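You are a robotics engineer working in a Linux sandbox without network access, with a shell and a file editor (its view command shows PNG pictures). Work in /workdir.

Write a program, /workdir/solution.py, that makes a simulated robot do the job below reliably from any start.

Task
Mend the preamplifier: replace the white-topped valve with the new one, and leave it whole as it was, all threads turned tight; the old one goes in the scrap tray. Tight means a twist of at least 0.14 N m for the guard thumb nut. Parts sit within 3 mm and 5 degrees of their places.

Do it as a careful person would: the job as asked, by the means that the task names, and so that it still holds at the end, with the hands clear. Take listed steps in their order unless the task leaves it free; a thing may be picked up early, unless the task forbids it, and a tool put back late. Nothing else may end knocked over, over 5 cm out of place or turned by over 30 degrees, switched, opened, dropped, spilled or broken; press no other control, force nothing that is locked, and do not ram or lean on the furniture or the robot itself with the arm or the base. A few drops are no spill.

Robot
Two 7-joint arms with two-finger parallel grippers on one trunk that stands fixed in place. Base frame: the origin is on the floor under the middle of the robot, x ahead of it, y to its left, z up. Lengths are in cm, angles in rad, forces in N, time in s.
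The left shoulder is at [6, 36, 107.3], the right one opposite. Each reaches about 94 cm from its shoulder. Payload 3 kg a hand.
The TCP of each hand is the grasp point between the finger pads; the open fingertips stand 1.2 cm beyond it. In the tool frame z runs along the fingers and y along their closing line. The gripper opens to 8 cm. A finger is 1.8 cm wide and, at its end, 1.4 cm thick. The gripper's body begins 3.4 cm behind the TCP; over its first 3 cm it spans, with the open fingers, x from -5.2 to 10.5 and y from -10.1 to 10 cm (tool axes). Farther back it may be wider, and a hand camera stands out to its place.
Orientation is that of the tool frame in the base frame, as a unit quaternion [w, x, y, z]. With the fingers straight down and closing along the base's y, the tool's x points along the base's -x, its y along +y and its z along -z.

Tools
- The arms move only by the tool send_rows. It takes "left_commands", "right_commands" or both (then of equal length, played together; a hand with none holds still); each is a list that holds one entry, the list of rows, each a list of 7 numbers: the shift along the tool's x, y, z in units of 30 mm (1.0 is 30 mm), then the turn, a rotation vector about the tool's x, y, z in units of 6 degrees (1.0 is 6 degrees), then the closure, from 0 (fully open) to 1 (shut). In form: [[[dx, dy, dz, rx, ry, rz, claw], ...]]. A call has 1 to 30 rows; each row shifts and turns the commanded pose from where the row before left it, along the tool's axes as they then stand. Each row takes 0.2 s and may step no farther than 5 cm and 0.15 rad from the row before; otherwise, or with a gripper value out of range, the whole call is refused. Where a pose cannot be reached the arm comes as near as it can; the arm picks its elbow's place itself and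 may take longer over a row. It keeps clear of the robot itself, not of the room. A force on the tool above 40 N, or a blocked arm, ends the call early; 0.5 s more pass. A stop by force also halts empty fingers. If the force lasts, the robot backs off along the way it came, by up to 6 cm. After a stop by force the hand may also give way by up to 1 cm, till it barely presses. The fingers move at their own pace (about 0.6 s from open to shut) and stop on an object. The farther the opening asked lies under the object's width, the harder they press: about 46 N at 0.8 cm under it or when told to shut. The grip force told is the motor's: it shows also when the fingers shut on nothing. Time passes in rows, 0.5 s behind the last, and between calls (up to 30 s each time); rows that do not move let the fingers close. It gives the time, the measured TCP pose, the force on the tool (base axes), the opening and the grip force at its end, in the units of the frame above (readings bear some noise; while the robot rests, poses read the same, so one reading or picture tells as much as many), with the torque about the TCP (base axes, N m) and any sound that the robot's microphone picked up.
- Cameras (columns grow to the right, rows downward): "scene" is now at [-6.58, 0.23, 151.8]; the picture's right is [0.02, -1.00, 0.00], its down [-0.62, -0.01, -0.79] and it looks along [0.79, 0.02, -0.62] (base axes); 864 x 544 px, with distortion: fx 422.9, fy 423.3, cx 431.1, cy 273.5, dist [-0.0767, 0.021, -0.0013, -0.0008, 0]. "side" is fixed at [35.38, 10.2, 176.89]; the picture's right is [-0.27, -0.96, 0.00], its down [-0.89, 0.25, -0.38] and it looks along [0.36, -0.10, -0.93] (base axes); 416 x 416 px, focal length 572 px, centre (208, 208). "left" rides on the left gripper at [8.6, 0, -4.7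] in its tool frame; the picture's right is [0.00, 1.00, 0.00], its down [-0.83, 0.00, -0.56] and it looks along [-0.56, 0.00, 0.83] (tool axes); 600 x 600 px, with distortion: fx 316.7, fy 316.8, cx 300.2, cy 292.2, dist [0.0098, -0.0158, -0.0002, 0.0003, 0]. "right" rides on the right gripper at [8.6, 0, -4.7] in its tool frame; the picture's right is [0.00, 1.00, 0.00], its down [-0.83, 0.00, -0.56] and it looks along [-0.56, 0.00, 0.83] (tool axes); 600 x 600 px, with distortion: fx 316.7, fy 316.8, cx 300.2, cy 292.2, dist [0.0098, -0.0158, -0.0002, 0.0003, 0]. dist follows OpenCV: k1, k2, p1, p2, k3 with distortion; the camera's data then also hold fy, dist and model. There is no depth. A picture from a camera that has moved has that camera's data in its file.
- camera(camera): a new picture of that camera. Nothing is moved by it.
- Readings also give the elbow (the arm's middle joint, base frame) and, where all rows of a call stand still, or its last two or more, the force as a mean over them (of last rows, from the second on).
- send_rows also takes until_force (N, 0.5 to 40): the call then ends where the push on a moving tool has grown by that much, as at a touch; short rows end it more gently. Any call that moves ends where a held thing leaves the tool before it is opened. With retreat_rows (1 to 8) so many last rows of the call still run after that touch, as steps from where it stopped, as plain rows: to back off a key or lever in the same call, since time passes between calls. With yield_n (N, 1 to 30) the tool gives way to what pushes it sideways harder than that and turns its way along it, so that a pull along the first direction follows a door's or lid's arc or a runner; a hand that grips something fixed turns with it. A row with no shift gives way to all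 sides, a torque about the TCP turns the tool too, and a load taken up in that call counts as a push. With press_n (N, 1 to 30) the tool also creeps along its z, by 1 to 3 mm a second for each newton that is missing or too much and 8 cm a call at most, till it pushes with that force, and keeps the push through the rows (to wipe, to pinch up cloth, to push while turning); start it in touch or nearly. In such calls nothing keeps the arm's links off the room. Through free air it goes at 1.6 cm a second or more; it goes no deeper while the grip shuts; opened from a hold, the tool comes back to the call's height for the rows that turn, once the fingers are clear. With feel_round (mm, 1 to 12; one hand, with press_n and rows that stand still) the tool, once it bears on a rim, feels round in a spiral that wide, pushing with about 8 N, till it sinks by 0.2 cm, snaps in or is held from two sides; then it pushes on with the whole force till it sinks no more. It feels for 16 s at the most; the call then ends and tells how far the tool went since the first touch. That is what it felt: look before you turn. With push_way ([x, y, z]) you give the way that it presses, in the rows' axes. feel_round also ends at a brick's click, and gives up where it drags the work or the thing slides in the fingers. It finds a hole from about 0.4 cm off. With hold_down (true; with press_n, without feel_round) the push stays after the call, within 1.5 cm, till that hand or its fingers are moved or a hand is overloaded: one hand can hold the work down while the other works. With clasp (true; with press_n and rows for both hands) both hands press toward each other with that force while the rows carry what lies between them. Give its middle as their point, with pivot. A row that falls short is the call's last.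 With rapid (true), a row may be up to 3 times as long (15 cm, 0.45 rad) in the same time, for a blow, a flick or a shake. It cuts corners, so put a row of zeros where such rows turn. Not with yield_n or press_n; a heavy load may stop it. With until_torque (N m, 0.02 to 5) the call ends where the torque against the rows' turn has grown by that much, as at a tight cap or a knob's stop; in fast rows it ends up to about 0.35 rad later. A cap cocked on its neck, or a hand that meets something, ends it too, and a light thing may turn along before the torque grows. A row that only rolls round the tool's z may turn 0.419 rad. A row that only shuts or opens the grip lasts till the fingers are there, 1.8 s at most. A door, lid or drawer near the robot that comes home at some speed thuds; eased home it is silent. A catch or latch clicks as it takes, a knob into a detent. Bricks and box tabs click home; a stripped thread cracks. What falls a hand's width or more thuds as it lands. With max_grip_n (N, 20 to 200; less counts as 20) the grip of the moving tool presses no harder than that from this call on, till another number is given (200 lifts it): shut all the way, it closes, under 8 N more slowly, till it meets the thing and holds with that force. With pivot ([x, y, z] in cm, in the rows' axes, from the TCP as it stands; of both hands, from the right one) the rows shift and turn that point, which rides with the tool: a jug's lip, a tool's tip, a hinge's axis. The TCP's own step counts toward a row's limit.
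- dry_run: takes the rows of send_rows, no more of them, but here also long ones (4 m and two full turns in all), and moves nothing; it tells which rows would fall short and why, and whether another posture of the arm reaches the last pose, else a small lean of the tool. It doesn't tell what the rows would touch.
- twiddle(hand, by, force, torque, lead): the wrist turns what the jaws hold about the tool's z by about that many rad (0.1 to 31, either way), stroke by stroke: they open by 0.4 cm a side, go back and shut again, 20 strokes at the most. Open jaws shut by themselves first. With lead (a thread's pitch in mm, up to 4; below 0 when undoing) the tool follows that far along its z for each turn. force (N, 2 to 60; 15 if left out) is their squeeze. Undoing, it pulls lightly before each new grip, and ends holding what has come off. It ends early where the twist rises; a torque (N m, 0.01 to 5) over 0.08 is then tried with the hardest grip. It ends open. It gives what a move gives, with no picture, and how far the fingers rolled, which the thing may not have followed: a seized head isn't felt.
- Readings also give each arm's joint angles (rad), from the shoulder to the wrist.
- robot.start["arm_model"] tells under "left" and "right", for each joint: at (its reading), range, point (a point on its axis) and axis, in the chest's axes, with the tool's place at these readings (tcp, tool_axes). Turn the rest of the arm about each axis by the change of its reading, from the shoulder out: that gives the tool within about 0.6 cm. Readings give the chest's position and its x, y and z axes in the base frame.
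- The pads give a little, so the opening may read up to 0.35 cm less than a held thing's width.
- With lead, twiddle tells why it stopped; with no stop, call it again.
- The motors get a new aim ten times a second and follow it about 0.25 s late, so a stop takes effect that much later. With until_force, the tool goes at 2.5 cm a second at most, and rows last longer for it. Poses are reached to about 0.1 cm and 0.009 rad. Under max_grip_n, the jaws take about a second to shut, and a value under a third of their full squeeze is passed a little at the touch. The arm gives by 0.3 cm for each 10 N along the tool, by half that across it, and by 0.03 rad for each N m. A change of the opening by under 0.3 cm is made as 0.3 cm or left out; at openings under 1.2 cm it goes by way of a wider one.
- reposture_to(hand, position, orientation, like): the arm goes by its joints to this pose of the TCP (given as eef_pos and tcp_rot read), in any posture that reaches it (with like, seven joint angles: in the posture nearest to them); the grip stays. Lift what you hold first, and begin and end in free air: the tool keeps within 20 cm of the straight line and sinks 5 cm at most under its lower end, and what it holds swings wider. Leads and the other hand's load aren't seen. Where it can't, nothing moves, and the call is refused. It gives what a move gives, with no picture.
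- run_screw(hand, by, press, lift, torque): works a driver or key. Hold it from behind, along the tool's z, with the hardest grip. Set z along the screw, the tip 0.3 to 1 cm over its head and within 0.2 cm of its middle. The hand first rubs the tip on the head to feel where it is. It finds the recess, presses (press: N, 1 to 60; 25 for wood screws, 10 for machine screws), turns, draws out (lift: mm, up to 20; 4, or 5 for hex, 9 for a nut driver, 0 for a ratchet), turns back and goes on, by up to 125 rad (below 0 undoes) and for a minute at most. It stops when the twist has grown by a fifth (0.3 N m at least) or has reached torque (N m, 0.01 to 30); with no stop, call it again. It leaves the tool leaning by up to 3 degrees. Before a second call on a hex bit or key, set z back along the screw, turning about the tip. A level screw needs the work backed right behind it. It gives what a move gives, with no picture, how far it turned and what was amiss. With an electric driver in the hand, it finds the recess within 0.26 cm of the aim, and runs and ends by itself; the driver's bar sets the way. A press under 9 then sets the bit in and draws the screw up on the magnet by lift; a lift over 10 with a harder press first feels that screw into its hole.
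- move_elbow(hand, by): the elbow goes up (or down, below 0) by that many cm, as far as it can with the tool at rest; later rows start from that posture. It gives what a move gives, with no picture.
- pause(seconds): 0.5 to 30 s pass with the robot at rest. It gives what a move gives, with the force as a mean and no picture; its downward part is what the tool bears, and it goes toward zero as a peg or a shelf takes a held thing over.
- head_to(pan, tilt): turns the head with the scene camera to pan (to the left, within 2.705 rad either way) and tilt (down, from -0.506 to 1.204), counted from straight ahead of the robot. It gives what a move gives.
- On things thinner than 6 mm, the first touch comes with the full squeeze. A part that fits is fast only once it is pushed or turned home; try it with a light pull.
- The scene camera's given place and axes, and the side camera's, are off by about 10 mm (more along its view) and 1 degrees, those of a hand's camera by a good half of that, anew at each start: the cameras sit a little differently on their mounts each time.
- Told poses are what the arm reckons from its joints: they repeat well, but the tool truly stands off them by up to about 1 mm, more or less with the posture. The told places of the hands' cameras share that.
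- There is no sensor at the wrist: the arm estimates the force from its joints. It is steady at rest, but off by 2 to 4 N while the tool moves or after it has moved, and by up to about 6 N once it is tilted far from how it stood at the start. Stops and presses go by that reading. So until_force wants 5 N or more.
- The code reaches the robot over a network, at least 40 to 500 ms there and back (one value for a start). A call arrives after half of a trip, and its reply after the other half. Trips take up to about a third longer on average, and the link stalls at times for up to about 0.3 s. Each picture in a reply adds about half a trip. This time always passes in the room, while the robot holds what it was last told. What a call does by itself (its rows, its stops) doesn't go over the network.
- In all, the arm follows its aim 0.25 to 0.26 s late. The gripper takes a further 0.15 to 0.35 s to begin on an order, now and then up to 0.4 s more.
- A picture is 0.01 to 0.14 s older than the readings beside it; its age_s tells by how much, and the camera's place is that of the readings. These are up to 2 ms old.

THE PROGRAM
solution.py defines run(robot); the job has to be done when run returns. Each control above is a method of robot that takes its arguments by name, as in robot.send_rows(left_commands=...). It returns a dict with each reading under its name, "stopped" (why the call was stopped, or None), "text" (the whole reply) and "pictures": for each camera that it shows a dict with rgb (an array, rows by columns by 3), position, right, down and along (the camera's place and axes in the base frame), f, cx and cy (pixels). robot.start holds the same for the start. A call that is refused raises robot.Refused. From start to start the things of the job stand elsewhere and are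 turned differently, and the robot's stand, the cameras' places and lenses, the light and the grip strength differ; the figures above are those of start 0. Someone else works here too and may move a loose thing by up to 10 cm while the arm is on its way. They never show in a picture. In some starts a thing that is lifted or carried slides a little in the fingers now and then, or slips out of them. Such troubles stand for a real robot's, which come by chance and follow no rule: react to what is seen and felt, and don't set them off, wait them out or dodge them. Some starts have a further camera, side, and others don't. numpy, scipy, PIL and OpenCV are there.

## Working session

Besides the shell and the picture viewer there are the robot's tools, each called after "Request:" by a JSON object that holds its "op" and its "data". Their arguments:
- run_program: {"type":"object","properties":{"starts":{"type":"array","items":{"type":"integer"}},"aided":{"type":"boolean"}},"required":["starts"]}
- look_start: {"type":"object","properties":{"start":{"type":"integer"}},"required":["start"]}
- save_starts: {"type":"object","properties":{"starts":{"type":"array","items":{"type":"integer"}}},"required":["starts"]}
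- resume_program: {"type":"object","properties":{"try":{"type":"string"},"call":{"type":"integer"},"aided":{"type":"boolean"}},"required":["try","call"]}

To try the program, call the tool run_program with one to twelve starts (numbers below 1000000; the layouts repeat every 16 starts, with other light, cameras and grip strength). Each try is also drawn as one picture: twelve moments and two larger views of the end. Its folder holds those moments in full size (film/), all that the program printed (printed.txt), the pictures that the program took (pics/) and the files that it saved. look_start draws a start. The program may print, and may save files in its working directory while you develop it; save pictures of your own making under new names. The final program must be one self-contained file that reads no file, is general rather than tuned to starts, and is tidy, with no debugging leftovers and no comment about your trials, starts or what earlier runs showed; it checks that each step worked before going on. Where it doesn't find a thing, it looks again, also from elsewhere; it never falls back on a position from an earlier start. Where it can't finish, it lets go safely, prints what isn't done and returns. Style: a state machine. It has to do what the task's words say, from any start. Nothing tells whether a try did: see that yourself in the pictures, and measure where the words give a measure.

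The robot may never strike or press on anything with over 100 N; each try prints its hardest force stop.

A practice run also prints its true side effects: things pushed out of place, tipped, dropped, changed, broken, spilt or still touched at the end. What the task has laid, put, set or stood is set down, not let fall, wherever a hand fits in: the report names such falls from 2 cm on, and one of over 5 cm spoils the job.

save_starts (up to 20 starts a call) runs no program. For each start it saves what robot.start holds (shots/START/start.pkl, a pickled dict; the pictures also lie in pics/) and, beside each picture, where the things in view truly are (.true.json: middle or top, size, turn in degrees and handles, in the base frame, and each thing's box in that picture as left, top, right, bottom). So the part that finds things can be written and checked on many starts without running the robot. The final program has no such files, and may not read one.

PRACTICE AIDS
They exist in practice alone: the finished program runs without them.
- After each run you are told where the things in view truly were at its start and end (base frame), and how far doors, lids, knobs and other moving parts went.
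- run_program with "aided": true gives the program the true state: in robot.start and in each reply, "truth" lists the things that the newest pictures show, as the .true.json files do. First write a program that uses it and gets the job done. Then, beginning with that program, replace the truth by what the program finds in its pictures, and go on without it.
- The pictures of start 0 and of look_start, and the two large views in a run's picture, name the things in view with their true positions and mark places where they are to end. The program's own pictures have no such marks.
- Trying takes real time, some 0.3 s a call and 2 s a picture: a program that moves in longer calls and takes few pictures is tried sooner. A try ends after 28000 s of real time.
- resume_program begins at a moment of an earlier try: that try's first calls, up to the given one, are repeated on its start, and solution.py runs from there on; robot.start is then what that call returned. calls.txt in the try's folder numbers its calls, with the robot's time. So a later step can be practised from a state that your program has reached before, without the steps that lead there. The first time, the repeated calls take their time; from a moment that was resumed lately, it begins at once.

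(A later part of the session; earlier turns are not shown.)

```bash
        arm.creep(part.pose @ grip.pose)
        T, support = self.measure([self.look(arm)], part, 0.12)
        if support < 0.2:
            raise Trouble(f"the {part.name} is not between the fingers")
        part.pose = T
        arm.settle(part.pose @ grip.pose)

    def close_on(self, arm, part, grip):
        """Shuts the fingers, which square the part up between them."""
        arm.jaws(0)
        if abs(arm.gap - grip.width) > 0.45:
            gap = arm.gap
            arm.jaws(grip.opening)
            raise Trouble(f"the fingers shut to {gap:.1f} cm, which is not the {part.name}")
        off = inv(arm.pose) @ part.pose @ grip.pose
        part.attach(arm, arm.pose @ twist(np.r_[off[:3, 3] * (1, 0, 1), rotvec(off) * EY]) @ inv(grip.pose))
        self.grips[part] = grip

    def lift(self, arm, height):
        """Draws the load straight up, gently at first."""
        start, self.way_out = arm.pose, (arm, raised(arm.pose, height))
        arm.move(raised(start, min(height, 2.4)), cm=0.3)
        self.way_out = None
        if height > 2.4:
            arm.move(raised(start, height), cm=1.0)
        self.check_hold(arm, self.look(arm))

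    def take(self, part, grips, goals=(), arms=None, lifts=(4, 4)):
        """Gets a part into a hand, unless it is there. Gives the arm, or None if no grip will do."""
        if part.parent in self.arms:
            return part.parent
        choice = self.choose(part, grips, goals, arms, lifts)
        if choice is None:
            return None
        arm, grip = choice
        self.reach_for(arm, part, grip, min(lifts[0], 5))
        self.close_on(arm, part, grip)
        self.lift(arm, lifts[0])
        return arm

    # ------------------------------------------------------------ putting

    def best_goal(self, part, goals, lift, costs=0.0, joint_room=0.45):
        arm, hands = part.parent, np.array(goals) @ inv(part.local)
        turning = np.array([apart(arm.pose, hand)[1] for hand in hands])
        rating = self.room.ease(arm, hands, self.grips[part].opening, lift, [self.other(arm)], joint_room) - costs - 0.002 * turning
        return goals[rating.argmax()] if rating.max() > -np.inf else None

    def let_go(self, part, parent, T, lift):
        arm = part.parent
        arm.jaws(self.grips[part].opening)
        part.attach(parent, T)
        self.way_out = arm, raised(arm.pose, lift)
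        self.back_out()

    def park(self, part, keep_from=(), suits=None):
        """Sets a held part down on a free place of the bench. `keep_from` lists points with the room that they need."""
        arm = part.parent
        rest = min(part.kind.rests, key=lambda rest: abs(rest[2, 2] - part.pose[2, 2]))
        facing = heading((part.pose @ inv(rest))[:3, 0])
        places = self.room.places(2.0, 2.5)
        places = places[np.linalg.norm(places - arm.shoulder, axis=1) < 88]
        goals = np.concatenate([pose(places) @ turn(EZ, facing + yaw) @ rest for yaw in range(-135, 181, 45)])
        free = gaps([(part.kind.shapes, np.eye(4))], goals, self.room.obstacles(arm, self.arms))[0]
        corners = goals[:, None, :3, :3] @ skin(part.kind.shapes, 20)[..., None]
        inset = self.room.inset((corners[..., 0] + goals[:, None, :3, 3]).reshape(-1, 3)).reshape(len(goals), -1).min(1)
        costs = (0.015 * np.linalg.norm(goals[:, :3, 3] - part.middle, axis=1) - np.minimum(free, 4) / 2 - np.minimum(inset, 4.5) / 3
                 + sum(np.maximum(0, room - np.linalg.norm((goals[:, :3, 3] - p)[:, :2], axis=1)) / 3 for p, room in keep_from))
        order = [k for k in np.argsort(costs) if free[k] > 1.2 and inset[k] > 1.5 and (suits is None or suits(goals[k]))][:400]
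        goal = self.best_goal(part, goals[order], 4, costs[order]) if order else None
        if goal is None:
            raise Trouble(f"there is no room to set the {part.name} down")
        self.travel(arm, raised(goal @ inv(part.local), 4))
        view = self.review(arm)
        under = np.vstack([part.kind.border(goal), carry(goal, part.kind.skin) * (1, 1, 0) + self.room.height * EZ])
        under = under[view.shows(under, self.room.bodies(eye=arm.camera))]
        if len(under) > 10 and view.read(view.tints["wood"], under).mean() < 0.8:
            raise Trouble(f"the place for the {part.name} is not free")
        self.way_out = arm, arm.pose
        arm.creep(raised(goal @ inv(part.local), 0.7))
        self.set_down(part, goal)
        self.let_go(part, None, pose((part.pose[:3, 3] - goal[:3, 3]) * (1, 1, 0)) @ goal, 4)

    def set_down(self, part, goal):
        arm = part.parent
        for _ in range(3):
            touched = arm.feel(raised(goal @ inv(part.local), -0.6), 0.15)
            self.check_hold(arm)
            if not touched or part.pose[2, 3] - goal[2, 3] < 0.3:
                return
        raise Trouble(f"the {part.name} does not come down to its place")

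    def feel_in(self, part, base, local, socket):
        """Lowers a held part into its place on `base`; where it lands on the rim, it tries again close by."""
        arm = part.parent
        self.travel(arm, raised(base.pose @ local @ inv(part.local), socket.depth + 2.0))
        view = self.review(arm, base)
        T, support = self.measure([view], base, 0.1)
        if support > 0.3:
            base.pose = T
        goal, keys = base.pose @ local, np.array(socket.keys, float)
        self.way_out = arm, arm.pose
        spread = np.array([0.12, 0.12, 0, 0, 0, 0.06 / max(np.abs(keys).max(), 1.0) * (len(keys) > 1)])
        guesses = goal @ twist(np.vstack([np.zeros(6), np.random.default_rng(0).normal(0, 1.4, (900, 6)) * spread]))
        spots = (guesses[:, None, :2, :3] @ keys[..., None])[..., 0] + guesses[:, None, :2, 3]
        belief = np.exp(-0.5 * ((spots - spots[0]) ** 2).sum(2).mean(1) / 0.17 ** 2)
        fits = np.linalg.norm(spots[:, None] - spots, axis=3).max(2) < socket.play
        guess, height = goal, socket.depth + 0.4
        for _ in range(25):
            arm.settle(raised(guess @ inv(part.local), height))
            arm.feel(raised(arm.pose, -height - 0.5))
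            self.check_hold(arm)
            height = part.pose[2, 3] - goal[2, 3]
            self.probe(part, goal, height)
            if height < 0.3:
                return goal
            belief[np.linalg.norm(spots - carry(part.pose, keys)[:, :2], axis=2).max(1) < socket.play] *= 0.15
            arm.move(raised(arm.pose, 0.35))
            guess, height = guesses[(fits @ belief).argmax()], height + 0.35
        raise Trouble(f"the {part.name} does not go into its place")

    def probe(self, part, goal, height):
        pass


E
cat > src/60_job.py <<'E'
# ---------------------------------------------------------------- the job

NUT_GRIPS = from_above(1.45, 2.05)
PLATE_GRIPS = from_above(1.35, 4.36, (90, 270))
SHIELD_GRIPS = from_above(8.0, 3.85) + from_above(6.5, 3.85, cost=0.1)
VALVE_GRIPS = from_above(6.1, 2.75, range(0, 360, 10))
VALVE_BY_TOP = from_above(6.1, 2.75, [180])[0]
VALVE_BY_BASE = Grip(frame((-0.5, 0, 2.4), -EZ, EY, EX), 3.08)
VALVE_CROSSWISE = [Grip(frame((0, 0, z), EZ, -EY, EX) @ turn(EY, pitch) @ turn(EZ, flip), 2.75, cost)
                   for z in (5.7, 6.2) for pitch, flip, cost in ((-12, 0, 0.0), (0, 0, 0.1), (10, 0, 0.3))]

ON_STUD = Socket(0.6, 0.08)
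OVER_STUDS = Socket(2.1, 0.08, ((0, -STUD_Y, 0), (0, STUD_Y, 0)))
OVER_VALVE = Socket(8.4, 0.1)
INTO_SOCKET = Socket(1.4, 0.09, ((-0.4, 0, 0), (0.4, 0, 0)))
INTO_HOLDER = Socket(1.4, 0.11)
THREAD, PITCH_MM, TIGHT = 0.5, 0.8, 0.22


class State(Enum):
    SURVEY = "find the parts"
    STAND_VALVE = "stand the new valve in the holder"
    UNDO_NUTS = "undo the thumb nuts"
    LIFT_PLATE = "take off the guard plate"
    LIFT_SHIELD = "take off the shield"
    SCRAP_VALVE = "put the old valve in the scrap tray"
    FIT_VALVE = "fit the new valve"
    FIT_SHIELD = "put the shield back"
    FIT_PLATE = "put the guard plate back"
    TIGHTEN_NUTS = "tighten the thumb nuts"
    INSPECT = "check the work"
    DONE = "done"


class Job(Worker):
    """The state machine. Each state's method does what is still missing of its step and names the next state."""

    def __init__(self, robot):
        self.amp, self.tray, self.holder = Part("preamplifier", AMP), Part("scrap tray", TRAY), Part("holder", HOLDER)
        self.new, self.old = Part("new valve", VALVE), Part("old valve", VALVE, self.amp, shift(z=4.6))
        self.shield = Part("shield", SHIELD, self.amp, shift(z=CHASSIS_TOP))
        self.plate = Part("guard plate", PLATE, self.amp, shift(z=13.42))
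        self.nuts = [Part(f"{name} nut", NUT, self.amp, shift(0, y, 14.4)) for name, y in (("left", STUD_Y), ("right", -STUD_Y))]
        self.tight, self.refused = set(), robot.Refused
        super().__init__(robot, [self.amp, self.tray, self.holder, self.new, self.old, self.shield, self.plate, *self.nuts])

    def run(self, state=State.SURVEY):
        failures, trouble = Counter(), None
        while state is not State.DONE:
            try:
                if trouble:
                    self.recover(state, trouble)
                state, trouble = getattr(self, state.name.lower())(), None
            except (Trouble, self.refused) as error:
                print(f"Trying to {state.value}: {error}")
                trouble = error
                failures[state] += 1
                if failures[state] > 7:
                    return self.give_up(state)
        for arm in self.arms:
            self.go_home(arm)
        print("The preamplifier is mended.")

    def recover(self, state, trouble):
        """Gets the hands free and finds out where things are now."""
        for arm in self.arms:
            with suppress(Moved):
                self.check_hold(arm)
            if not self.room.load(arm) and arm.claw == 1:
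                arm.jaws(arm.gap + 1.8)
        self.back_out()
        if state is not State.SURVEY and (not isinstance(trouble, Moved) or any(part.lost for part in self.room.parts)):
            self.take_stock(self.amp.pose[:3, 3])

    def give_up(self, state):
        """Sets down whatever is held, clears the hands and tells what is left to do."""
        with suppress(Trouble, self.refused):
            self.back_out()
        for arm in self.arms:
            for _ in range(3):
                with suppress(Trouble, self.refused):
                    if self.room.load(arm):
                        self.set_aside(self.room.load(arm))
                    self.go_home(arm)
        steps = list(State)
        print("Not done:", "; ".join(step.value for step in steps[steps.index(state):-1]))

    # ------------------------------------------------------------ finding the parts

    def pair(self, arm, T):
        views = []
        for y in (-2.5, 2.5):
            self.travel(arm, T @ shift(y=y))
            views.append(arm.picture())
        return views

    def find_amp(self):
        """Finds the bench and the preamplifier on it, roughly. Gives the arm that saw it and its pictures."""
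        for arm, y in zip(self.arms * 2, (18, -12, 42, -40)):
            pair = self.pair(arm, pose((50, y, 120)) @ turn(EY, -15) @ DOWN)
            with suppress(Trouble):
                self.room.chart([pair], pair)
                if self.seek(pair, self.amp):
                    return arm, pair
        raise Trouble("the preamplifier is not in sight")

    def calibrate(self, arm, views):
        """Learns from views all round the preamplifier how the camera sits on the hand, and where that truly is."""
        target = carry(self.amp.pose, (1, 0, 9))
        for yaw, tilt, roll in ((0, 25, 0), (70, 0, 0), (0, 0, -20), (-70, 0, 0), (-130, 0, 0)):
            views = views + [self.gaze(arm, target, yaw * arm.side, 23, tilt, roll * arm.side)]
        views, bodies = [view for view in views if view], [part.body for part in (self.amp, *self.riders(self.amp))]
        for _ in range(3):
            arm.camera.fix = np.eye(4)
            move, support = fit(views, bodies, self.amp.pose, (0.6, 0.6, 0.6, 0, 0, 1.5), camera=arm.camera)
            if support > 0.48:
                self.amp.pose = move @ self.amp.pose
                return views
            bodies = [(shapes, move @ T) for shapes, T in bodies]
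            self.amp.pose = move @ self.amp.pose
        arm.camera.fix = np.eye(4)
        raise Trouble(f"the {arm.name} camera's views of the preamplifier do not agree")

    def survey(self):
        for part in self.room.parts:
            part.lost = part.parent is None
        first, pair = self.find_amp()
        pairs, views, heights = [pair], [], []
        for arm in (first, self.other(first)):
            pairs.append(self.pair(arm, pose(self.amp.pose[:3, 3] + (-9, 27 * arm.side, 29)) @ turn(EY, -10) @ DOWN))
            views += self.calibrate(arm, [view for pair in pairs for view in pair if view.camera is arm.camera])
            heights.append(self.amp.pose[2, 3])
        self.amp.local[2, 3] = np.mean(heights)
        self.room.chart(pairs, views, np.mean(heights))
        self.take_stock(self.amp.pose[:3, 3], [pair[0] for pair in pairs[1:]] + views[5:9:2])
        self.room.chart(pairs, views, np.mean(heights))
        return State.STAND_VALVE

    # ------------------------------------------------------------ the valves

    def set_aside(self, part):
        self.park(part, [(self.tray.middle, 15), (self.holder.middle, 9)])

    def hand_over(self, valve, grip):
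        """Passes a valve from one hand to the other: one holds its top and the other its base."""
        giver, taker = valve.parent, self.other(valve.parent)
        upper = taker if grip is VALVE_BY_TOP else giver
        valve.pose = giver.pose @ inv(self.grips[valve].pose) if grip is VALVE_BY_TOP else valve.pose
        if grip is VALVE_BY_BASE:
            valve.local = valve.local @ turn(EZ, heading(inv(valve.local)[:3, 0]))
        places = lattice(np.arange(-16, 5, 4), np.arange(-28, 13, 4), (12, 18, 24)) + self.amp.pose[:3, 3]
        meetings = np.concatenate([pose(places) @ turn(EY, -lean) @ turn(EX, -tilt * upper.side) @ turn(EZ, 90 * upper.side)
                                   for lean in (0, 25) for tilt in (35, 50)])
        inset = self.room.inset(meetings[:, :3, 3])
        rating = np.clip(inset, -2, 3) / 4 - (meetings[:, 2, 3] - self.room.height) / 25
        rating[gaps([(VALVE.shapes, np.eye(4))], meetings, self.room.obstacles(giver, self.arms))[0] < 3] = -np.inf
        for arm, T, gap in ((giver, inv(valve.local) @ shift(z=-6), grip.opening), (giver, inv(valve.local), giver.gap),
                            (taker, grip.pose @ shift(z=-7), grip.opening), (taker, grip.pose, grip.opening)):
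            usable = rating > -np.inf
            if usable.any():
                rating[usable] += self.room.ease(arm, meetings[usable] @ T, gap, 0, [valve, *self.arms]) / 2
        if rating.max() == -np.inf:
            raise Trouble("the hands can't meet")
        self.travel(giver, meetings[rating.argmax()] @ inv(valve.local))
        taker.jaws(grip.opening)
        self.travel(taker, valve.pose @ grip.pose @ shift(z=-7), alone=False)
        self.check_hold(giver, self.look(giver))
        taker.settle(valve.pose @ grip.pose @ shift(z=-7))
        self.way_out = taker, taker.pose
        taker.creep(valve.pose @ grip.pose)
        opening = self.grips[valve].opening
        self.close_on(taker, valve, grip)
        giver.jaws(opening)
        self.way_out = giver, giver.pose @ shift(z=-6)
        self.back_out()
        self.check_hold(taker, self.look(taker))

    def into_holder(self, goals):
        self.holder.kind = HOLDER
        goal = self.best_goal(self.new, goals, 4)
        if goal is None:
            self.set_aside(self.new)
            raise Moved("the holder can't be reached with that grip")
        goal = self.feel_in(self.new, self.holder, inv(self.holder.pose) @ goal, INTO_HOLDER)
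        self.let_go(self.new, self.holder, goal, 5)
        self.holder.kind = FULL_HOLDER

    def stand_valve(self):
        valve = self.new
        if valve.parent in (self.holder, self.amp):
            return State.UNDO_NUTS
        if not self.take(valve, VALVE_CROSSWISE, all_round(self.holder.pose @ IN_HOLDER)):
            if not self.take(valve, [VALVE_BY_BASE], arms=[self.other(self.nearest_arm(self.holder.middle))]):
                raise Trouble("no grip suits the new valve")
        if self.grips[valve] is VALVE_BY_BASE:
            self.hand_over(valve, VALVE_BY_TOP)
        self.into_holder(all_round(self.holder.pose @ IN_HOLDER))
        return State.UNDO_NUTS

    def scrap_valve(self):
        valve, taker = self.old, self.nearest_arm(self.tray.middle)
        if valve.parent is self.tray:
            return State.FIT_VALVE
        if not (self.take(valve, VALVE_GRIPS, arms=[self.other(taker)], lifts=(5, 0)) if valve.parent
                else self.take(valve, [VALVE_BY_BASE])):
            raise Trouble("no grip suits the old valve")
        if self.grips[valve] is not VALVE_BY_BASE:
            self.hand_over(valve, VALVE_BY_BASE)
        arm, goals, costs = valve.parent, [], []
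        for yaw, z, roll, dip in itertools.product((0, 180), (3.0, 3.3, 3.6), (0, -12, 12), (12, 4)):
            goals.append(self.tray.pose @ shift(z=z) @ turn(EZ, yaw) @ turn(EY, 90 + dip) @ turn(EZ, roll) @ shift(z=-4.1))
            costs.append(2 * z - dip / 30)
        goal = self.best_goal(valve, goals, 4, np.array(costs))
        if goal is None:
            raise Trouble("the tray can't be reached")
        local = inv(self.tray.pose) @ goal
        self.travel(arm, raised(goal @ inv(valve.local), 5))
        self.review(arm, self.tray)
        arm.settle(raised(self.tray.pose @ local @ inv(valve.local), 5))
        self.way_out = arm, arm.pose
        arm.creep(self.tray.pose @ local @ inv(valve.local))
        self.let_go(valve, self.tray, None, 8)
        self.room.parts.remove(valve)
        return State.FIT_VALVE

    def find_stripe(self, arm):
        """Looks round the valve in the holder, and turns its model so that the stripe is on its -x side."""
        valve, yaws, found = self.new, [0, 75 * arm.side, -75 * arm.side, -135 * arm.side, 130 * arm.side], False
        while yaws:
            if self.gaze(arm, carry(valve.pose, (0, 0, 3)), yaws.pop(0), 17) is None:
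                continue
            view = self.review(arm, self.holder)
            T, support = self.measure([view], valve, 0.1)
            if support > 0.25:
                valve.pose = T
            angle, square = stripe(view, valve.pose, self.room.bodies([valve], arm.camera))
            if angle is not None:
                valve.pose = valve.pose @ turn(EZ, angle - 180)
                if square > 0.85 or found:
                    return True
                found, yaws = True, [heading(valve.pose[:3, 0])]
        return found

    def fit_valve(self):
        valve, seat = self.new, self.old.seat
        if valve.parent is self.amp:
            return State.FIT_SHIELD
        if valve.parent in self.arms:
            self.into_holder(all_round(self.holder.pose @ IN_HOLDER))
        if valve.parent is not self.holder:
            return State.STAND_VALVE
        found = self.find_stripe(self.nearest_arm(valve.middle))
        arm = found and self.take(valve, VALVE_GRIPS, [self.amp.pose @ seat])
        if not arm:
            goals = [valve.pose @ turn(EZ, yaw) for yaw in (-135, -90, 90, 135, 180)]
            if not self.take(valve, VALVE_GRIPS, goals):
                raise Trouble("no grip suits the valve in the holder")
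            self.into_holder(goals)
            raise Moved("the valve had to be turned in the holder")
        self.holder.kind = HOLDER
        goal = self.feel_in(valve, self.amp, seat, INTO_SOCKET)
        for force in (27, 30):
            arm.play([arm.pose] * 8, press_n=force)
            if "snap" in arm.readings["text"]:
                break
        else:
            raise Trouble("the valve does not snap home")
        self.let_go(valve, self.amp, goal, 5)
        return State.FIT_SHIELD

    # ------------------------------------------------------------ the guard

    def undo_nuts(self):
        for nut in self.nuts:
            if nut.parent is self.amp:
                choice = self.choose(nut, NUT_GRIPS, joint_room=1.5)
                if choice is None:
                    raise Trouble(f"the {nut.name} can't be reached")
                arm, grip = choice
                self.reach_for(arm, nut, grip)
                for _ in range(8):
                    reply = arm.twiddle(by=-12.5, force=20, torque=0.5, lead=-PITCH_MM)
                    if "come off" in reply["text"]:
                        break
                else:
                    raise Trouble(f"the {nut.name} does not come off")
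                nut.pose = arm.pose @ inv(grip.pose)
                self.close_on(arm, nut, grip)
                self.lift(arm, 3)
            if nut.parent:
                self.set_aside(nut)
        return State.LIFT_PLATE

    def take_off(self, part, grips, lift):
        if part.parent:
            if not self.take(part, grips, lifts=(lift, 0)):
                raise Trouble(f"the {part.name} can't be reached")
            self.set_aside(part)

    def lift_plate(self):
        self.take_off(self.plate, PLATE_GRIPS, 4)
        return State.LIFT_SHIELD

    def lift_shield(self):
        self.take_off(self.shield, SHIELD_GRIPS, 10)
        return State.SCRAP_VALVE

    def put_back(self, part, grips, seats, socket, joint_room=0.45):
        """Fetches a part and lowers it onto the first of the lists of seats that can be reached. It stays in the hand."""
        for locals_ in seats:
            goals = [self.amp.pose @ local for local in locals_]
            goal = self.best_goal(part, goals, socket.depth + 2, 0.0, joint_room) if self.take(part, grips, goals, lifts=(4, socket.depth + 2)) else None
            if goal is not None:
                return self.feel_in(part, self.amp, inv(self.amp.pose) @ goal, socket)
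        raise Trouble(f"no grip suits the {part.name}")

    def fit_shield(self):
        shield = self.shield
        if shield.parent is not self.amp:
            goal = self.put_back(shield, SHIELD_GRIPS, ([shield.seat], all_round(shield.seat, 45)), OVER_VALVE)
            self.let_go(shield, self.amp, goal, 4.5)
        return State.FIT_PLATE

    def fit_plate(self):
        plate = self.plate
        if plate.parent is not self.amp:
            goal = self.put_back(plate, PLATE_GRIPS, ([plate.seat], all_round(plate.seat, 180)), OVER_STUDS)
            self.let_go(plate, self.amp, goal, 4)
        return State.TIGHTEN_NUTS

    def tighten_nuts(self):
        for nut in self.nuts[::-1]:
            if nut in self.tight:
                continue
            if nut.parent is self.amp:
                choice = self.choose(nut, NUT_GRIPS, joint_room=1.5)
                if choice is None:
                    raise Trouble(f"the {nut.name} can't be reached")
                arm = choice[0]
                self.reach_for(arm, nut, choice[1])
            else:
                self.put_back(nut, NUT_GRIPS, [all_round(raised(nut.seat, THREAD), 30)], ON_STUD, 1.5)
                arm = nut.parent
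                nut.attach(self.amp, self.amp.pose @ nut.seat)
            for _ in range(6):
                reply = arm.twiddle(by=12.5, force=20, torque=TIGHT, lead=PITCH_MM)
                if "torque asked" in reply["text"]:
                    break
            else:
                raise Trouble(f"the {nut.name} does not come tight")
            self.tight.add(nut)
            self.back_out()
        return State.INSPECT

    def inspect(self):
        return State.DONE


def run(robot):
    Job(robot).run()
E
python - <<'E'
s=open('/workdir/src/30_arm.py').read()
s=s.replace('''    def jaws(self, gap):''','''    def twiddle(self, **arguments):
        reply = self.call("twiddle", hand=self.name, **arguments)
        self.claw = 1.0 if self.reading("grip_force") > 5 else 1 - self.gap / 8.0
        return reply

    def jaws(self, gap):''')
open('/workdir/src/30_arm.py','w').write(s)
s=open('/workdir/src/15_parts.py').read()
s=s.replace('''    def border(self, T):''','''    def nearest_likeness(self, T, before):
        """The turn about its own axis that leaves a part at T looking the same and brings it nearest to `before`."""
        period = 1 if self.round else self.yaws.stop if self.yaws.start == 0 else 360
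        if before is None or period == 360:
            return np.eye(4)
        return turn(EZ, period * round(heading((inv(T) @ before)[:3, 0]) / period))

    def border(self, T):''')
open('/workdir/src/15_parts.py','w').write(s)
E
cat > src/00_head.py <<'E'
import itertools
from collections import Counter
from contextlib import suppress
from enum import Enum
from typing import NamedTuple

import cv2
import numpy as np
from scipy.spatial import KDTree
from scipy.spatial.transform import Rotation

E
cat > dev/build.sh <<'E'
#!/bin/bash
# build.sh [dev]: concatenates src into solution.py; with "dev" appends the logging hooks
cd /workdir; cat src/*.py > solution.py
if [ "$1" = dev ]; then cat dev/hooks.py >> solution.py; fi
python -m py_compile solution.py
E
chmod +x dev/build.sh
cat > dev/hooks.py <<'E'


# ======== dev hooks: logging against the truth, state dumps for resuming
import os, pickle, time, traceback, glob, json
np.set_printoptions(suppress=True, precision=2, linewidth=200)
_log = open("log.txt", "w", buffering=1)
_J, _N, _CPU = [None], [0], [time.process_time()]
TRUE = {"guard plate": ("guard plate", .49), "shield": ("valve shield", 4.33), "left nut": ("guard thumb nut", .75), "right nut": ("guard thumb nut", .75),
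        "new valve": ("valve", 4.1), "old valve": ("white-topped valve", 4.1), "holder": ("valve holder", 1.), "scrap tray": ("scrap tray", 1.2)}
def log(*a):
    t = _J[0].arms[0].readings["time_s"] if _J[0] else 0
    print(f"[{_N[0]} {t:.0f}s]", *a, file=_log)
def terr(part, T=None, frame_=None):
    if part.name not in TRUE: return ""
    name, z = TRUE[part.name]; T = part.pose if T is None else T; c = carry(T, (0, 0, z))
    ts = [t for t in _J[0].arms[0].readings.get("truth", []) if t["name"] == name and "centre" in t]
    if not ts: return ""
    t = min(ts, key=lambda t: np.linalg.norm(t["centre"] - c)); e = c - t["centre"]
    return f"ERR {e if frame_ is None else e @ frame_[:3, :3]} yaw {heading(T[:3, 0]):.1f}/{t['yaw']} tilt {between(T[:3, 2], EZ):.1f}/{t['tilt']}"
def wrap_(cls, name, after=None, before=None):
    f = getattr(cls, name)
    def g(self, *a, **k):
        if before: before(self, *a, **k)
        r = f(self, *a, **k)
        if after: after(self, r, *a, **k)
        return r
    setattr(cls, name, g)
def _call(self, r, tool, **k):
    _N[0] += 1
    extra = [l[:200] for l in r["text"].split("\n") if l.strip() and not l.startswith(("left_", "right_", "chest", "head", "time_s", "truth", "left joints", "right joints"))]
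    if tool == "camera": extra = []
    opts = {a: b for a, b in k.items() if not a.endswith("commands") and a not in ("hand", "camera")}
    rows = k.get(self.name + "_commands", [[]])[0]
    cpu = time.process_time() - _CPU[0]; _CPU[0] += cpu
    log(f"    {self.name[0]} {tool} {len(rows) or ''} {opts or ''} p={self.pose[:3, 3]} yaw={heading(-self.pose[:3, 0]):.1f} lean={between(self.pose[:3, 2], -EZ):.1f} F={self.reading('ft_force')} gap={self.gap} q={self.reading('joint angles')} cpu={cpu:.1f}", *extra)
wrap_(Arm, "call", _call)
wrap_(Worker, "measure", lambda s, r, views, part, *a, **k: log(f"  measure {part.name} sup={r[1]:.2f} d={r[0][:3, 3] - part.pose[:3, 3]} at {r[0][:3, 3]} {heading(r[0][:3, 0]):.2f}", terr(part, r[0])))
wrap_(Worker, "confirm", lambda s, r, views, part, *a, **k: r is False and log(f"  NOT CONFIRMED {part.name}"))
wrap_(Worker, "seek", lambda s, r, views, part, *a, **k: log(f"  seek {part.name} {r}", *((part.pose[:3, 3], terr(part)) if r else ())))
wrap_(Worker, "hold_fit", before=lambda s, arm, part, move, sup: log(f"  hold {part.name} sup={sup:.2f} move={(inv(arm.pose) @ move @ arm.pose)[:3, 3]} {np.degrees(rotvec(inv(arm.pose) @ move @ arm.pose))[1]:.1f} belief", terr(part, None, arm.pose), "fit", terr(part, move @ part.pose, arm.pose)))
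wrap_(Worker, "probe", before=lambda s, part, goal, h: log(f"  probe {part.name} off={(part.pose[:3, 3] - goal[:3, 3])} yaw={heading((inv(goal) @ part.pose)[:3, 0]):.2f}"))
wrap_(Worker, "choose", lambda s, r, part, *a, **k: log(f"  choose {part.name}", r and (r[0].name, r[1].pose[:3, 3], r[1].pose[:3, 2])))
wrap_(Worker, "let_go", before=lambda s, part, parent, T, lift: log(f"  let go {part.name} {part.pose[:3, 3]}", None if T is None else T[:3, 3]))
wrap_(Job, "calibrate", lambda s, r, arm, views: log(f"  calibrated {arm.name} n={len(r)} amp {s.amp.pose[:3, 3]} {heading(s.amp.pose[:3, 0]):.2f} fix {arm.camera.fix[:3, 3]}", terr(s.shield)))
wrap_(Job, "find_stripe", lambda s, r, arm: log(f"  stripe {r}", terr(s.new)))
wrap_(Job, "recover", before=lambda s, state, trouble: log(f"TROUBLE {state.name}: {trouble}"))
KINDS = {k: v for k, v in globals().items() if isinstance(v, Kind)}
GRIPS_ = lambda: {f"{k}": v for k, v in globals().items() if isinstance(v, Grip)}
def dump(s, state):
    ref = lambda p: None if p is None else p.name
    parts = [s.amp, s.tray, s.holder, s.new, s.old, s.shield, s.plate, *s.nuts]
    d = dict(state=state, parts={p.name: (ref(p.parent), p.local, p.lost, [k for k, v in KINDS.items() if v is p.kind][0], p in s.room.parts, p in s.tight) for p in parts},
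             room=(s.room.height, s.room.edge, s.room.wood, s.room.clutter), cams=[(a.camera.fix, a.camera.wood, a.claw) for a in s.arms], model=s.arms[0].readings["arm_model"],
             grips={p.name: tuple(g) for p, g in s.grips.items()}, call=_N[0])
    pickle.dump(d, open(f"state_{_N[0]:04d}.pkl", "wb"))
for st in list(State)[:-1]:
    wrap_(Job, st.name.lower(), before=lambda s, st=st: (log(f"STATE {st.name}"), dump(s, st.name)))
def restore(robot, d):
    j = Job(robot); parts = {p.name: p for p in j.room.parts}; things = {**parts, **{a.name: a for a in j.arms}, None: None}
    for n, (parent, local, lost, kind, there, tight) in d["parts"].items():
        p = parts[n]; p.parent, p.local, p.lost, p.kind = things[parent], local, lost, KINDS[kind]
        if not there: j.room.parts.remove(p)
        if tight: j.tight.add(p)
    j.room.height, j.room.edge, j.room.wood, j.room.clutter = d["room"]
    for a, c in zip(j.arms, d["cams"]): a.camera.fix, a.camera.wood, a.claw = c
    j.grips = {parts[n]: next((v for v in GRIPS_().values() if np.allclose(v.pose, g[0])), Grip(*g)) for n, g in d["grips"].items()}
    return j
def run(robot):
    try:
        if "arm_model" not in robot.start or robot.start["time_s"] > 1:
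            d = pickle.load(open(open("/workdir/dev/resume.txt").read().strip(), "rb"))
            robot.start["arm_model"] = d["model"]; _N[0] = d["call"]
            _J[0] = restore(robot, d); _J[0].run(State[d["state"]])
        else:
            _J[0] = Job(robot); _J[0].run()
    except Exception:
        traceback.print_exc(file=_log); raise
E
sed -i "s/'20_vision','30_arm')/'20_vision','30_arm','40_room','50_skills','60_job')/" dev/v.py; dev/build.sh dev; wc -l solution.py
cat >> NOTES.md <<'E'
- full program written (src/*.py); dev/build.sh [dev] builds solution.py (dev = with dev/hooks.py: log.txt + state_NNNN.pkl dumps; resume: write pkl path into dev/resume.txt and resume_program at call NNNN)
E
```

```text
1681 solution.py
```

```bash
cd /workdir; ls; wc -l src/*.py dev/hooks.py; cat src/00_head.py src/10_geometry.py src/15_parts.py
```

```text
__pycache__
dev
pics
runs
shots
solution.py
src
start0
summ.py
   11 src/00_head.py
  208 src/10_geometry.py
  117 src/15_parts.py
  248 src/20_vision.py
  173 src/30_arm.py
  144 src/40_room.py
  343 src/50_skills.py
  360 src/60_job.py
   77 dev/hooks.py
 1681 total
import itertools
from collections import Counter
from contextlib import suppress
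from enum import Enum
from typing import NamedTuple

import cv2
import numpy as np
from scipy.spatial import KDTree
from scipy.spatial.transform import Rotation

# ---------------------------------------------------------------- geometry (cm; poses are 4 x 4)

EX, EY, EZ = np.eye(3)


def unit(v):
    return v / np.maximum(np.linalg.norm(v, axis=-1, keepdims=True), 1e-12)


def pose(p=(0, 0, 0), R=np.eye(3)):
    T = np.zeros((*np.broadcast_shapes(np.shape(p)[:-1], np.shape(R)[:-2]), 4, 4))
    T[..., :3, :3], T[..., :3, 3], T[..., 3, 3] = R, p, 1
    return T


def rotation(v):
    """The matrices for rotation vectors."""
    return Rotation.from_rotvec(np.reshape(v, (-1, 3))).as_matrix().reshape(*np.shape(v), 3)


def frame(p, x, y, z):
    """The pose with these axes, squared up."""
    u, _, v = np.linalg.svd(np.array([x, y, z], float).T)
    return pose(p, u @ v)


def shift(x=0.0, y=0.0, z=0.0):
    return pose((x, y, z))


def turn(axis, degrees):
    return pose(R=rotation(axis * np.radians(degrees)))


def twist(v):
    """The pose for six numbers: a shift and a rotation vector."""
    return pose(v[..., :3], rotation(v[..., 3:]))


def rotvec(R):
    return Rotation.from_matrix(R[:3, :3]).as_rotvec()


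def inv(T):
    return pose(-T[:3, :3].T @ T[:3, 3], T[:3, :3].T)


def carry(T, P):
    return np.asarray(P, float) @ T[:3, :3].T + T[:3, 3]


def heading(v):
    return float(np.degrees(np.arctan2(v[1], v[0])))


def wrap(degrees):
    return (degrees + 180.0) % 360.0 - 180.0


def between(a, b):
    """The angle between two directions, in degrees."""
    return float(np.degrees(np.arccos(np.clip(unit(a) @ unit(b), -1, 1))))


def apart(A, B):
    """How far two poses differ: (cm, degrees)."""
    D = inv(A) @ B
    return float(np.linalg.norm(D[:3, 3])), float(np.degrees(np.linalg.norm(rotvec(D))))


def raised(T, dz):
    return shift(z=dz) @ T


def lattice(xs, ys, zs):
    return np.array(list(itertools.product(xs, ys, zs)), float)


def stroke(a, b, step):
    """Points and tangents along a straight edge."""
    a, b = np.asarray(a, float), np.asarray(b, float)
    n = max(2, int(np.linalg.norm(b - a) / step))
    return a + np.outer((np.arange(n) + 0.5) / n, b - a), np.tile(unit(b - a), (n, 1))


def circle(centre, r, step):
    """Points and tangents round a circle about z."""
    t = np.linspace(0, 2 * np.pi, max(12, int(2 * np.pi * r / step)), endpoint=False)
    return (np.asarray(centre, float) + r * np.stack([np.cos(t), np.sin(t), 0 * t], 1),
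            np.stack([-np.sin(t), np.cos(t), 0 * t], 1))


class Box:
    """A block between two corners. Its edges count as outline unless it is plain."""

    def __init__(self, lo, hi, plain=False):
        self.lo, self.hi = np.minimum(lo, hi).astype(float), np.maximum(lo, hi).astype(float)
        self.plain = plain

    def outline(self, eye, step):
        edges, ends = [], (self.lo, self.hi)
        for k in range(0 if self.plain else 3):
            i, j = (k + 1) % 3, (k + 2) % 3
            for si, sj in itertools.product((0, 1), repeat=2):
                if (eye[i] - ends[si][i]) * (si - 0.5) > 0 or (eye[j] - ends[sj][j]) * (sj - 0.5) > 0:
                    a, b = self.lo.copy(), self.hi.copy()
                    a[i] = b[i] = ends[si][i]
                    a[j] = b[j] = ends[sj][j]
                    edges.append(stroke(a, b, step))
        return edges

    def hides(self, eye, P):
        d = P - eye
        d = np.where(np.abs(d) < 1e-9, 1e-9, d)
        t0, t1 = (self.lo + 0.03 - eye) / d, (self.hi - 0.03 - eye) / d
        return np.maximum(np.minimum(t0, t1).max(-1), 0) < np.minimum(np.maximum(t0, t1).min(-1), 1)

    def distance(self, P):
        q = np.maximum(self.lo - P, P - self.hi)
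        return np.linalg.norm(np.maximum(q, 0), axis=-1) + np.minimum(q.max(-1), 0)

    def skin(self, step):
        ticks = [np.linspace(a, b, 2 + int((b - a) / step)) for a, b in zip(self.lo, self.hi)]
        P = np.stack(np.meshgrid(*ticks), -1).reshape(-1, 3)
        return P[self.distance(P) > -1e-6]


class Round:
    """An upright cylinder or cone from z0 to z1; `rims` tells which of its two rims show as edges."""

    def __init__(self, r, z0, z1, x=0.0, y=0.0, r1=None, rims=(True, True), plain=False):
        self.r0, self.r1, self.z0, self.z1 = r, r if r1 is None else r1, z0, z1
        self.xy, self.rims, self.plain = np.array([x, y], float), rims, plain

    def outline(self, eye, step):
        if self.plain:
            return []
        ends = ((self.r0, self.z0), (self.r1, self.z1))
        edges = [circle((*self.xy, z), r, step) for (r, z), shown in zip(ends, self.rims) if shown]
        off = eye[:2] - self.xy
        at_eye = self.r0 + (self.r1 - self.r0) * (eye[2] - self.z0) / (self.z1 - self.z0)
        if abs(at_eye) < np.linalg.norm(off):
            for side in (-1, 1):
                t = np.arctan2(off[1], off[0]) + side * np.arccos(at_eye / np.linalg.norm(off))
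                way = np.array([np.cos(t), np.sin(t)])
                edges.append(stroke(*[(*(self.xy + r * way), z) for r, z in ends], step))
        return edges

    def hides(self, eye, P):
        d, off = P - eye, eye[:2] - self.xy
        a, b = np.maximum((d[..., :2] ** 2).sum(-1), 1e-9), d[..., :2] @ off
        disc = b * b - a * (off @ off - (min(self.r0, self.r1) - 0.03) ** 2)
        root = np.sqrt(np.maximum(disc, 0))
        dz = np.where(np.abs(d[..., 2]) < 1e-9, 1e-9, d[..., 2])
        t0, t1 = (self.z0 + 0.02 - eye[2]) / dz, (self.z1 - 0.02 - eye[2]) / dz
        enter = np.maximum(np.maximum((-b - root) / a, np.minimum(t0, t1)), 0)
        return (disc > 0) & (enter < np.minimum(np.minimum((-b + root) / a, np.maximum(t0, t1)), 1))

    def distance(self, P):
        q = np.stack([np.linalg.norm(P[..., :2] - self.xy, axis=-1) - max(self.r0, self.r1),
                      np.maximum(self.z0 - P[..., 2], P[..., 2] - self.z1)], -1)
        return np.linalg.norm(np.maximum(q, 0), axis=-1) + np.minimum(q.max(-1), 0)

    def skin(self, step):
        ups = np.linspace(0, 1, 2 + int((self.z1 - self.z0) / step))
        return np.vstack([circle((*self.xy, self.z0 + u * (self.z1 - self.z0)),
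                                 self.r0 + u * (self.r1 - self.r0), step)[0] for u in ups])


class Hole:
    """The mouth of a hole in a face that looks up (+1) or down (-1); it is outline only."""

    def __init__(self, r, z, x=0.0, y=0.0, facing=1):
        self.r, self.centre, self.facing = r, np.array([x, y, z], float), facing

    def outline(self, eye, step):
        seen = self.facing * unit(eye - self.centre)[2] > 0.2
        return [circle(self.centre, self.r, step / 3)] if seen else []


def solids(shapes):
    return [s for s in shapes if not isinstance(s, Hole)]


def skin(shapes, step):
    return np.vstack([s.skin(step) for s in solids(shapes)])


def hidden(bodies, eye, P):
    """Which points the bodies, given as (shapes, pose), hide from the eye."""
    gone = np.zeros(P.shape[:-1], bool)
    for shapes, T in bodies:
        local_eye, local = carry(inv(T), eye), carry(inv(T), P)
        for s in solids(shapes):
            gone |= s.hides(local_eye, local)
    return gone


def distance(bodies, P):
    """How far each point is from the nearest of the bodies."""
    least = np.full(P.shape[:-1], 99.0)
    for shapes, T in bodies:
        local = carry(inv(T), P)
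        for s in solids(shapes):
            least = np.minimum(least, s.distance(local))
    return least


# ---------------------------------------------------------------- the parts


class Kind:
    """One sort of part: its shapes, points inside it by their tint, and how it can rest on the bench."""

    def __init__(self, shapes, tints, rests=(np.eye(4),), yaws=(0,)):
        self.shapes, self.tints, self.rests, self.yaws = shapes, tints, rests, yaws
        self.skin = skin(shapes, 0.7)
        self.middle = np.vstack(list(tints.values())).mean(0)
        self.round = len(yaws) == 1

    def nearest_likeness(self, T, before):
        """The turn about its own axis that leaves a part at T looking the same and brings it nearest to `before`."""
        period = 1 if self.round else self.yaws.stop if self.yaws.start == 0 else 360
        if before is None or period == 360:
            return np.eye(4)
        return turn(EZ, period * round(heading((inv(T) @ before)[:3, 0]) / period))

    def border(self, T):
        """Points on the bench just outside the part's footprint."""
        P = carry(T, self.skin)
        hull = cv2.convexHull(P[:, :2].astype(np.float32))[:, 0]
        rim = np.vstack([np.linspace(a, b, 12) for a, b in zip(hull, np.roll(hull, -1, 0))])
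        run = np.cumsum(np.linalg.norm(np.diff(rim, axis=0, prepend=rim[:1]), axis=1))
        rim = rim[np.searchsorted(run, np.linspace(0, run[-1], 20, endpoint=False))]
        out = unit(np.roll(rim, -1, 0) - np.roll(rim, 1, 0))[:, ::-1] * (1, -1)
        return np.column_stack([rim + 1.1 * out, np.full(len(rim), P[:, 2].min())])


STUD_Y, STUD_TOP, SOCKET_TOP, CHASSIS_TOP = 5.6, 15.5, 6.05, 4.45
AMP = Kind(
    [Box((-3.82, -7.95, 0), (7.19, 7.95, CHASSIS_TOP)), Box((4.17, -3.94, CHASSIS_TOP), (6.88, 3.94, 8.41)),
     Box((-4.9, -6.45, 1.55), (-3.82, -1.7, 3.15), plain=True), Round(1.66, CHASSIS_TOP, SOCKET_TOP),
     *[s for y in (-STUD_Y, STUD_Y) for s in (Round(0.5, CHASSIS_TOP, 13.4, y=y, rims=(False, True)),
                                              Round(0.24, 13.4, STUD_TOP - 0.1, y=y, rims=(False, False)))]],
    {"pale": np.vstack([lattice([-3], [-0.5, 1.5, 3.5, 7], [3]), lattice([-3, 0, 3], [-7.2, 7.2], [3.8])]),
     "grey": lattice([5.5], [-3, 0, 3], [7.5])},
    yaws=range(-30, 31, 6))
NUT = Kind(
    [Round(0.65, 0, 0.39, plain=True), Round(1.05, 0.39, 1.51), Hole(0.25, 1.51)],
    {"brass": lattice([-0.55, 0.55], [-0.55, 0.55], [0.6, 1.1])})
PLATE = Kind(
    [Box((-2.18, -6.8, 0), (2.18, 6.8, 0.98)), Hole(1.19, 0.98), Hole(0.33, 0.98, y=-STUD_Y), Hole(0.33, 0.98, y=STUD_Y)],
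    {"dark": lattice([-1.5, 1.5], [-6, -3, 0, 3, 6], [0.5])},
    yaws=range(0, 180, 10))
SHIELD = Kind(
    [Round(1.92, 0, 8.65), Hole(1.0, 8.65)],
    {"grey": lattice([-0.9, 0.9], [-0.9, 0.9], [0.8, 3.1, 5.5, 7.8])})
LYING = shift(z=1.55) @ turn(EY, 92.4) @ shift(z=-4.1)
VALVE = Kind(
    [Round(0.38, 0, 1.4, rims=(False, False)), Round(0.92, 0.4, 1.4, rims=(False, False)), Round(1.53, 1.4, 3.38),
     *[Round(r0, z0, z1, r1=r1, rims=(False, False)) for (r0, z0), (r1, z1)
       in itertools.pairwise([(1.39, 3.38), (1.39, 7.0), (1.2, 7.6), (0.8, 7.98), (0.29, 8.17)])]],
    {"black": lattice([-0.7, 0.7], [-0.7, 0.7], [1.9, 2.8]), "grey": lattice([-0.4, 0.4], [-0.4, 0.4], [1, 4.2, 5.6, 7])},
    rests=(LYING,), yaws=range(0, 360, 15))
HOLDER = Kind(
    [Box((-2.5, -2.5, 0), (2.5, 2.5, 2.0)), Hole(1.04, 2.0)],
    {"shade": lattice([-0.3, 0.3], [-0.3, 0.3], [2]), "wood": circle((0, 0, 2), 1.85, 0.9)[0]},
    yaws=range(0, 90, 15))
IN_HOLDER = shift(z=0.6)
FULL_HOLDER = Kind(
    HOLDER.shapes, {"grey": lattice([-0.5, 0.5], [-0.5, 0.5], [3, 4.5, 6, 7.5]), "black": lattice([-0.6, 0.6], [-0.6, 0.6], [2.6])},
    yaws=HOLDER.yaws)
TRAY = Kind(
    [Box((-6.17, -3.6, 0), (6.17, 3.6, 2.2))],
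    {"red": lattice([-5.2, -2, 2, 5.2], [-2.7, 0, 2.7], [1.2])},
    yaws=range(0, 180, 12))


class Part:
    """A thing of the job. It rides on its parent (another part or a hand) or stands on the bench by itself."""

    def __init__(self, name, kind, parent=None, local=None):
        self.name, self.kind, self.parent, self.local = name, kind, parent, local
        self.seat, self.lost = local, parent is None

    @property
    def known(self):
        return self.parent.known if isinstance(self.parent, Part) else not self.lost

    @property
    def pose(self):
        return self.local if self.parent is None else self.parent.pose @ self.local

    @pose.setter
    def pose(self, T):
        self.local = T if self.parent is None else inv(self.parent.pose) @ T

    @property
    def body(self):
        return self.kind.shapes, self.pose

    @property
    def middle(self):
        return carry(self.pose, self.kind.middle)

    def attach(self, parent, T=None):
        T = self.pose if T is None else T
        self.parent, self.lost = parent, False
        self.pose = T


def finger_shapes(gap, grow=0.0):
    """The fingers, in the tool frame."""
    return [box for s in (-1, 1) for box in (
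        Box((-0.95 - grow, s * (gap / 2 - grow), -0.8), (0.95 + grow, s * (gap / 2 + 1.5 + grow), 1.2 + grow)),
        Box((-1.1 - grow, s * (gap / 2 + 0.3), -3.4), (1.1 + grow, s * (gap / 2 + 2.7), -0.8)))]


PALM = [Box((-2.6, -10.2, -6.0), (2.6, 10.2, -3.4))]
HAND = [*PALM, Box((-3.2, -10.3, -10.5), (3.2, 10.3, -6.0)), Box((-5.4, -1.8, -10.0), (-2.0, 1.8, -5.6)),
        Box((6.8, -1.6, -7.0), (10.6, 1.6, -3.2)), Box((3.0, -1.0, -12.0), (9.0, 1.0, -6.5)),
        Round(4.6, -14.0, -10.0), Round(5.6, -26.0, -14.0)]
HAND_SKIN = skin(HAND, 2.0)
```

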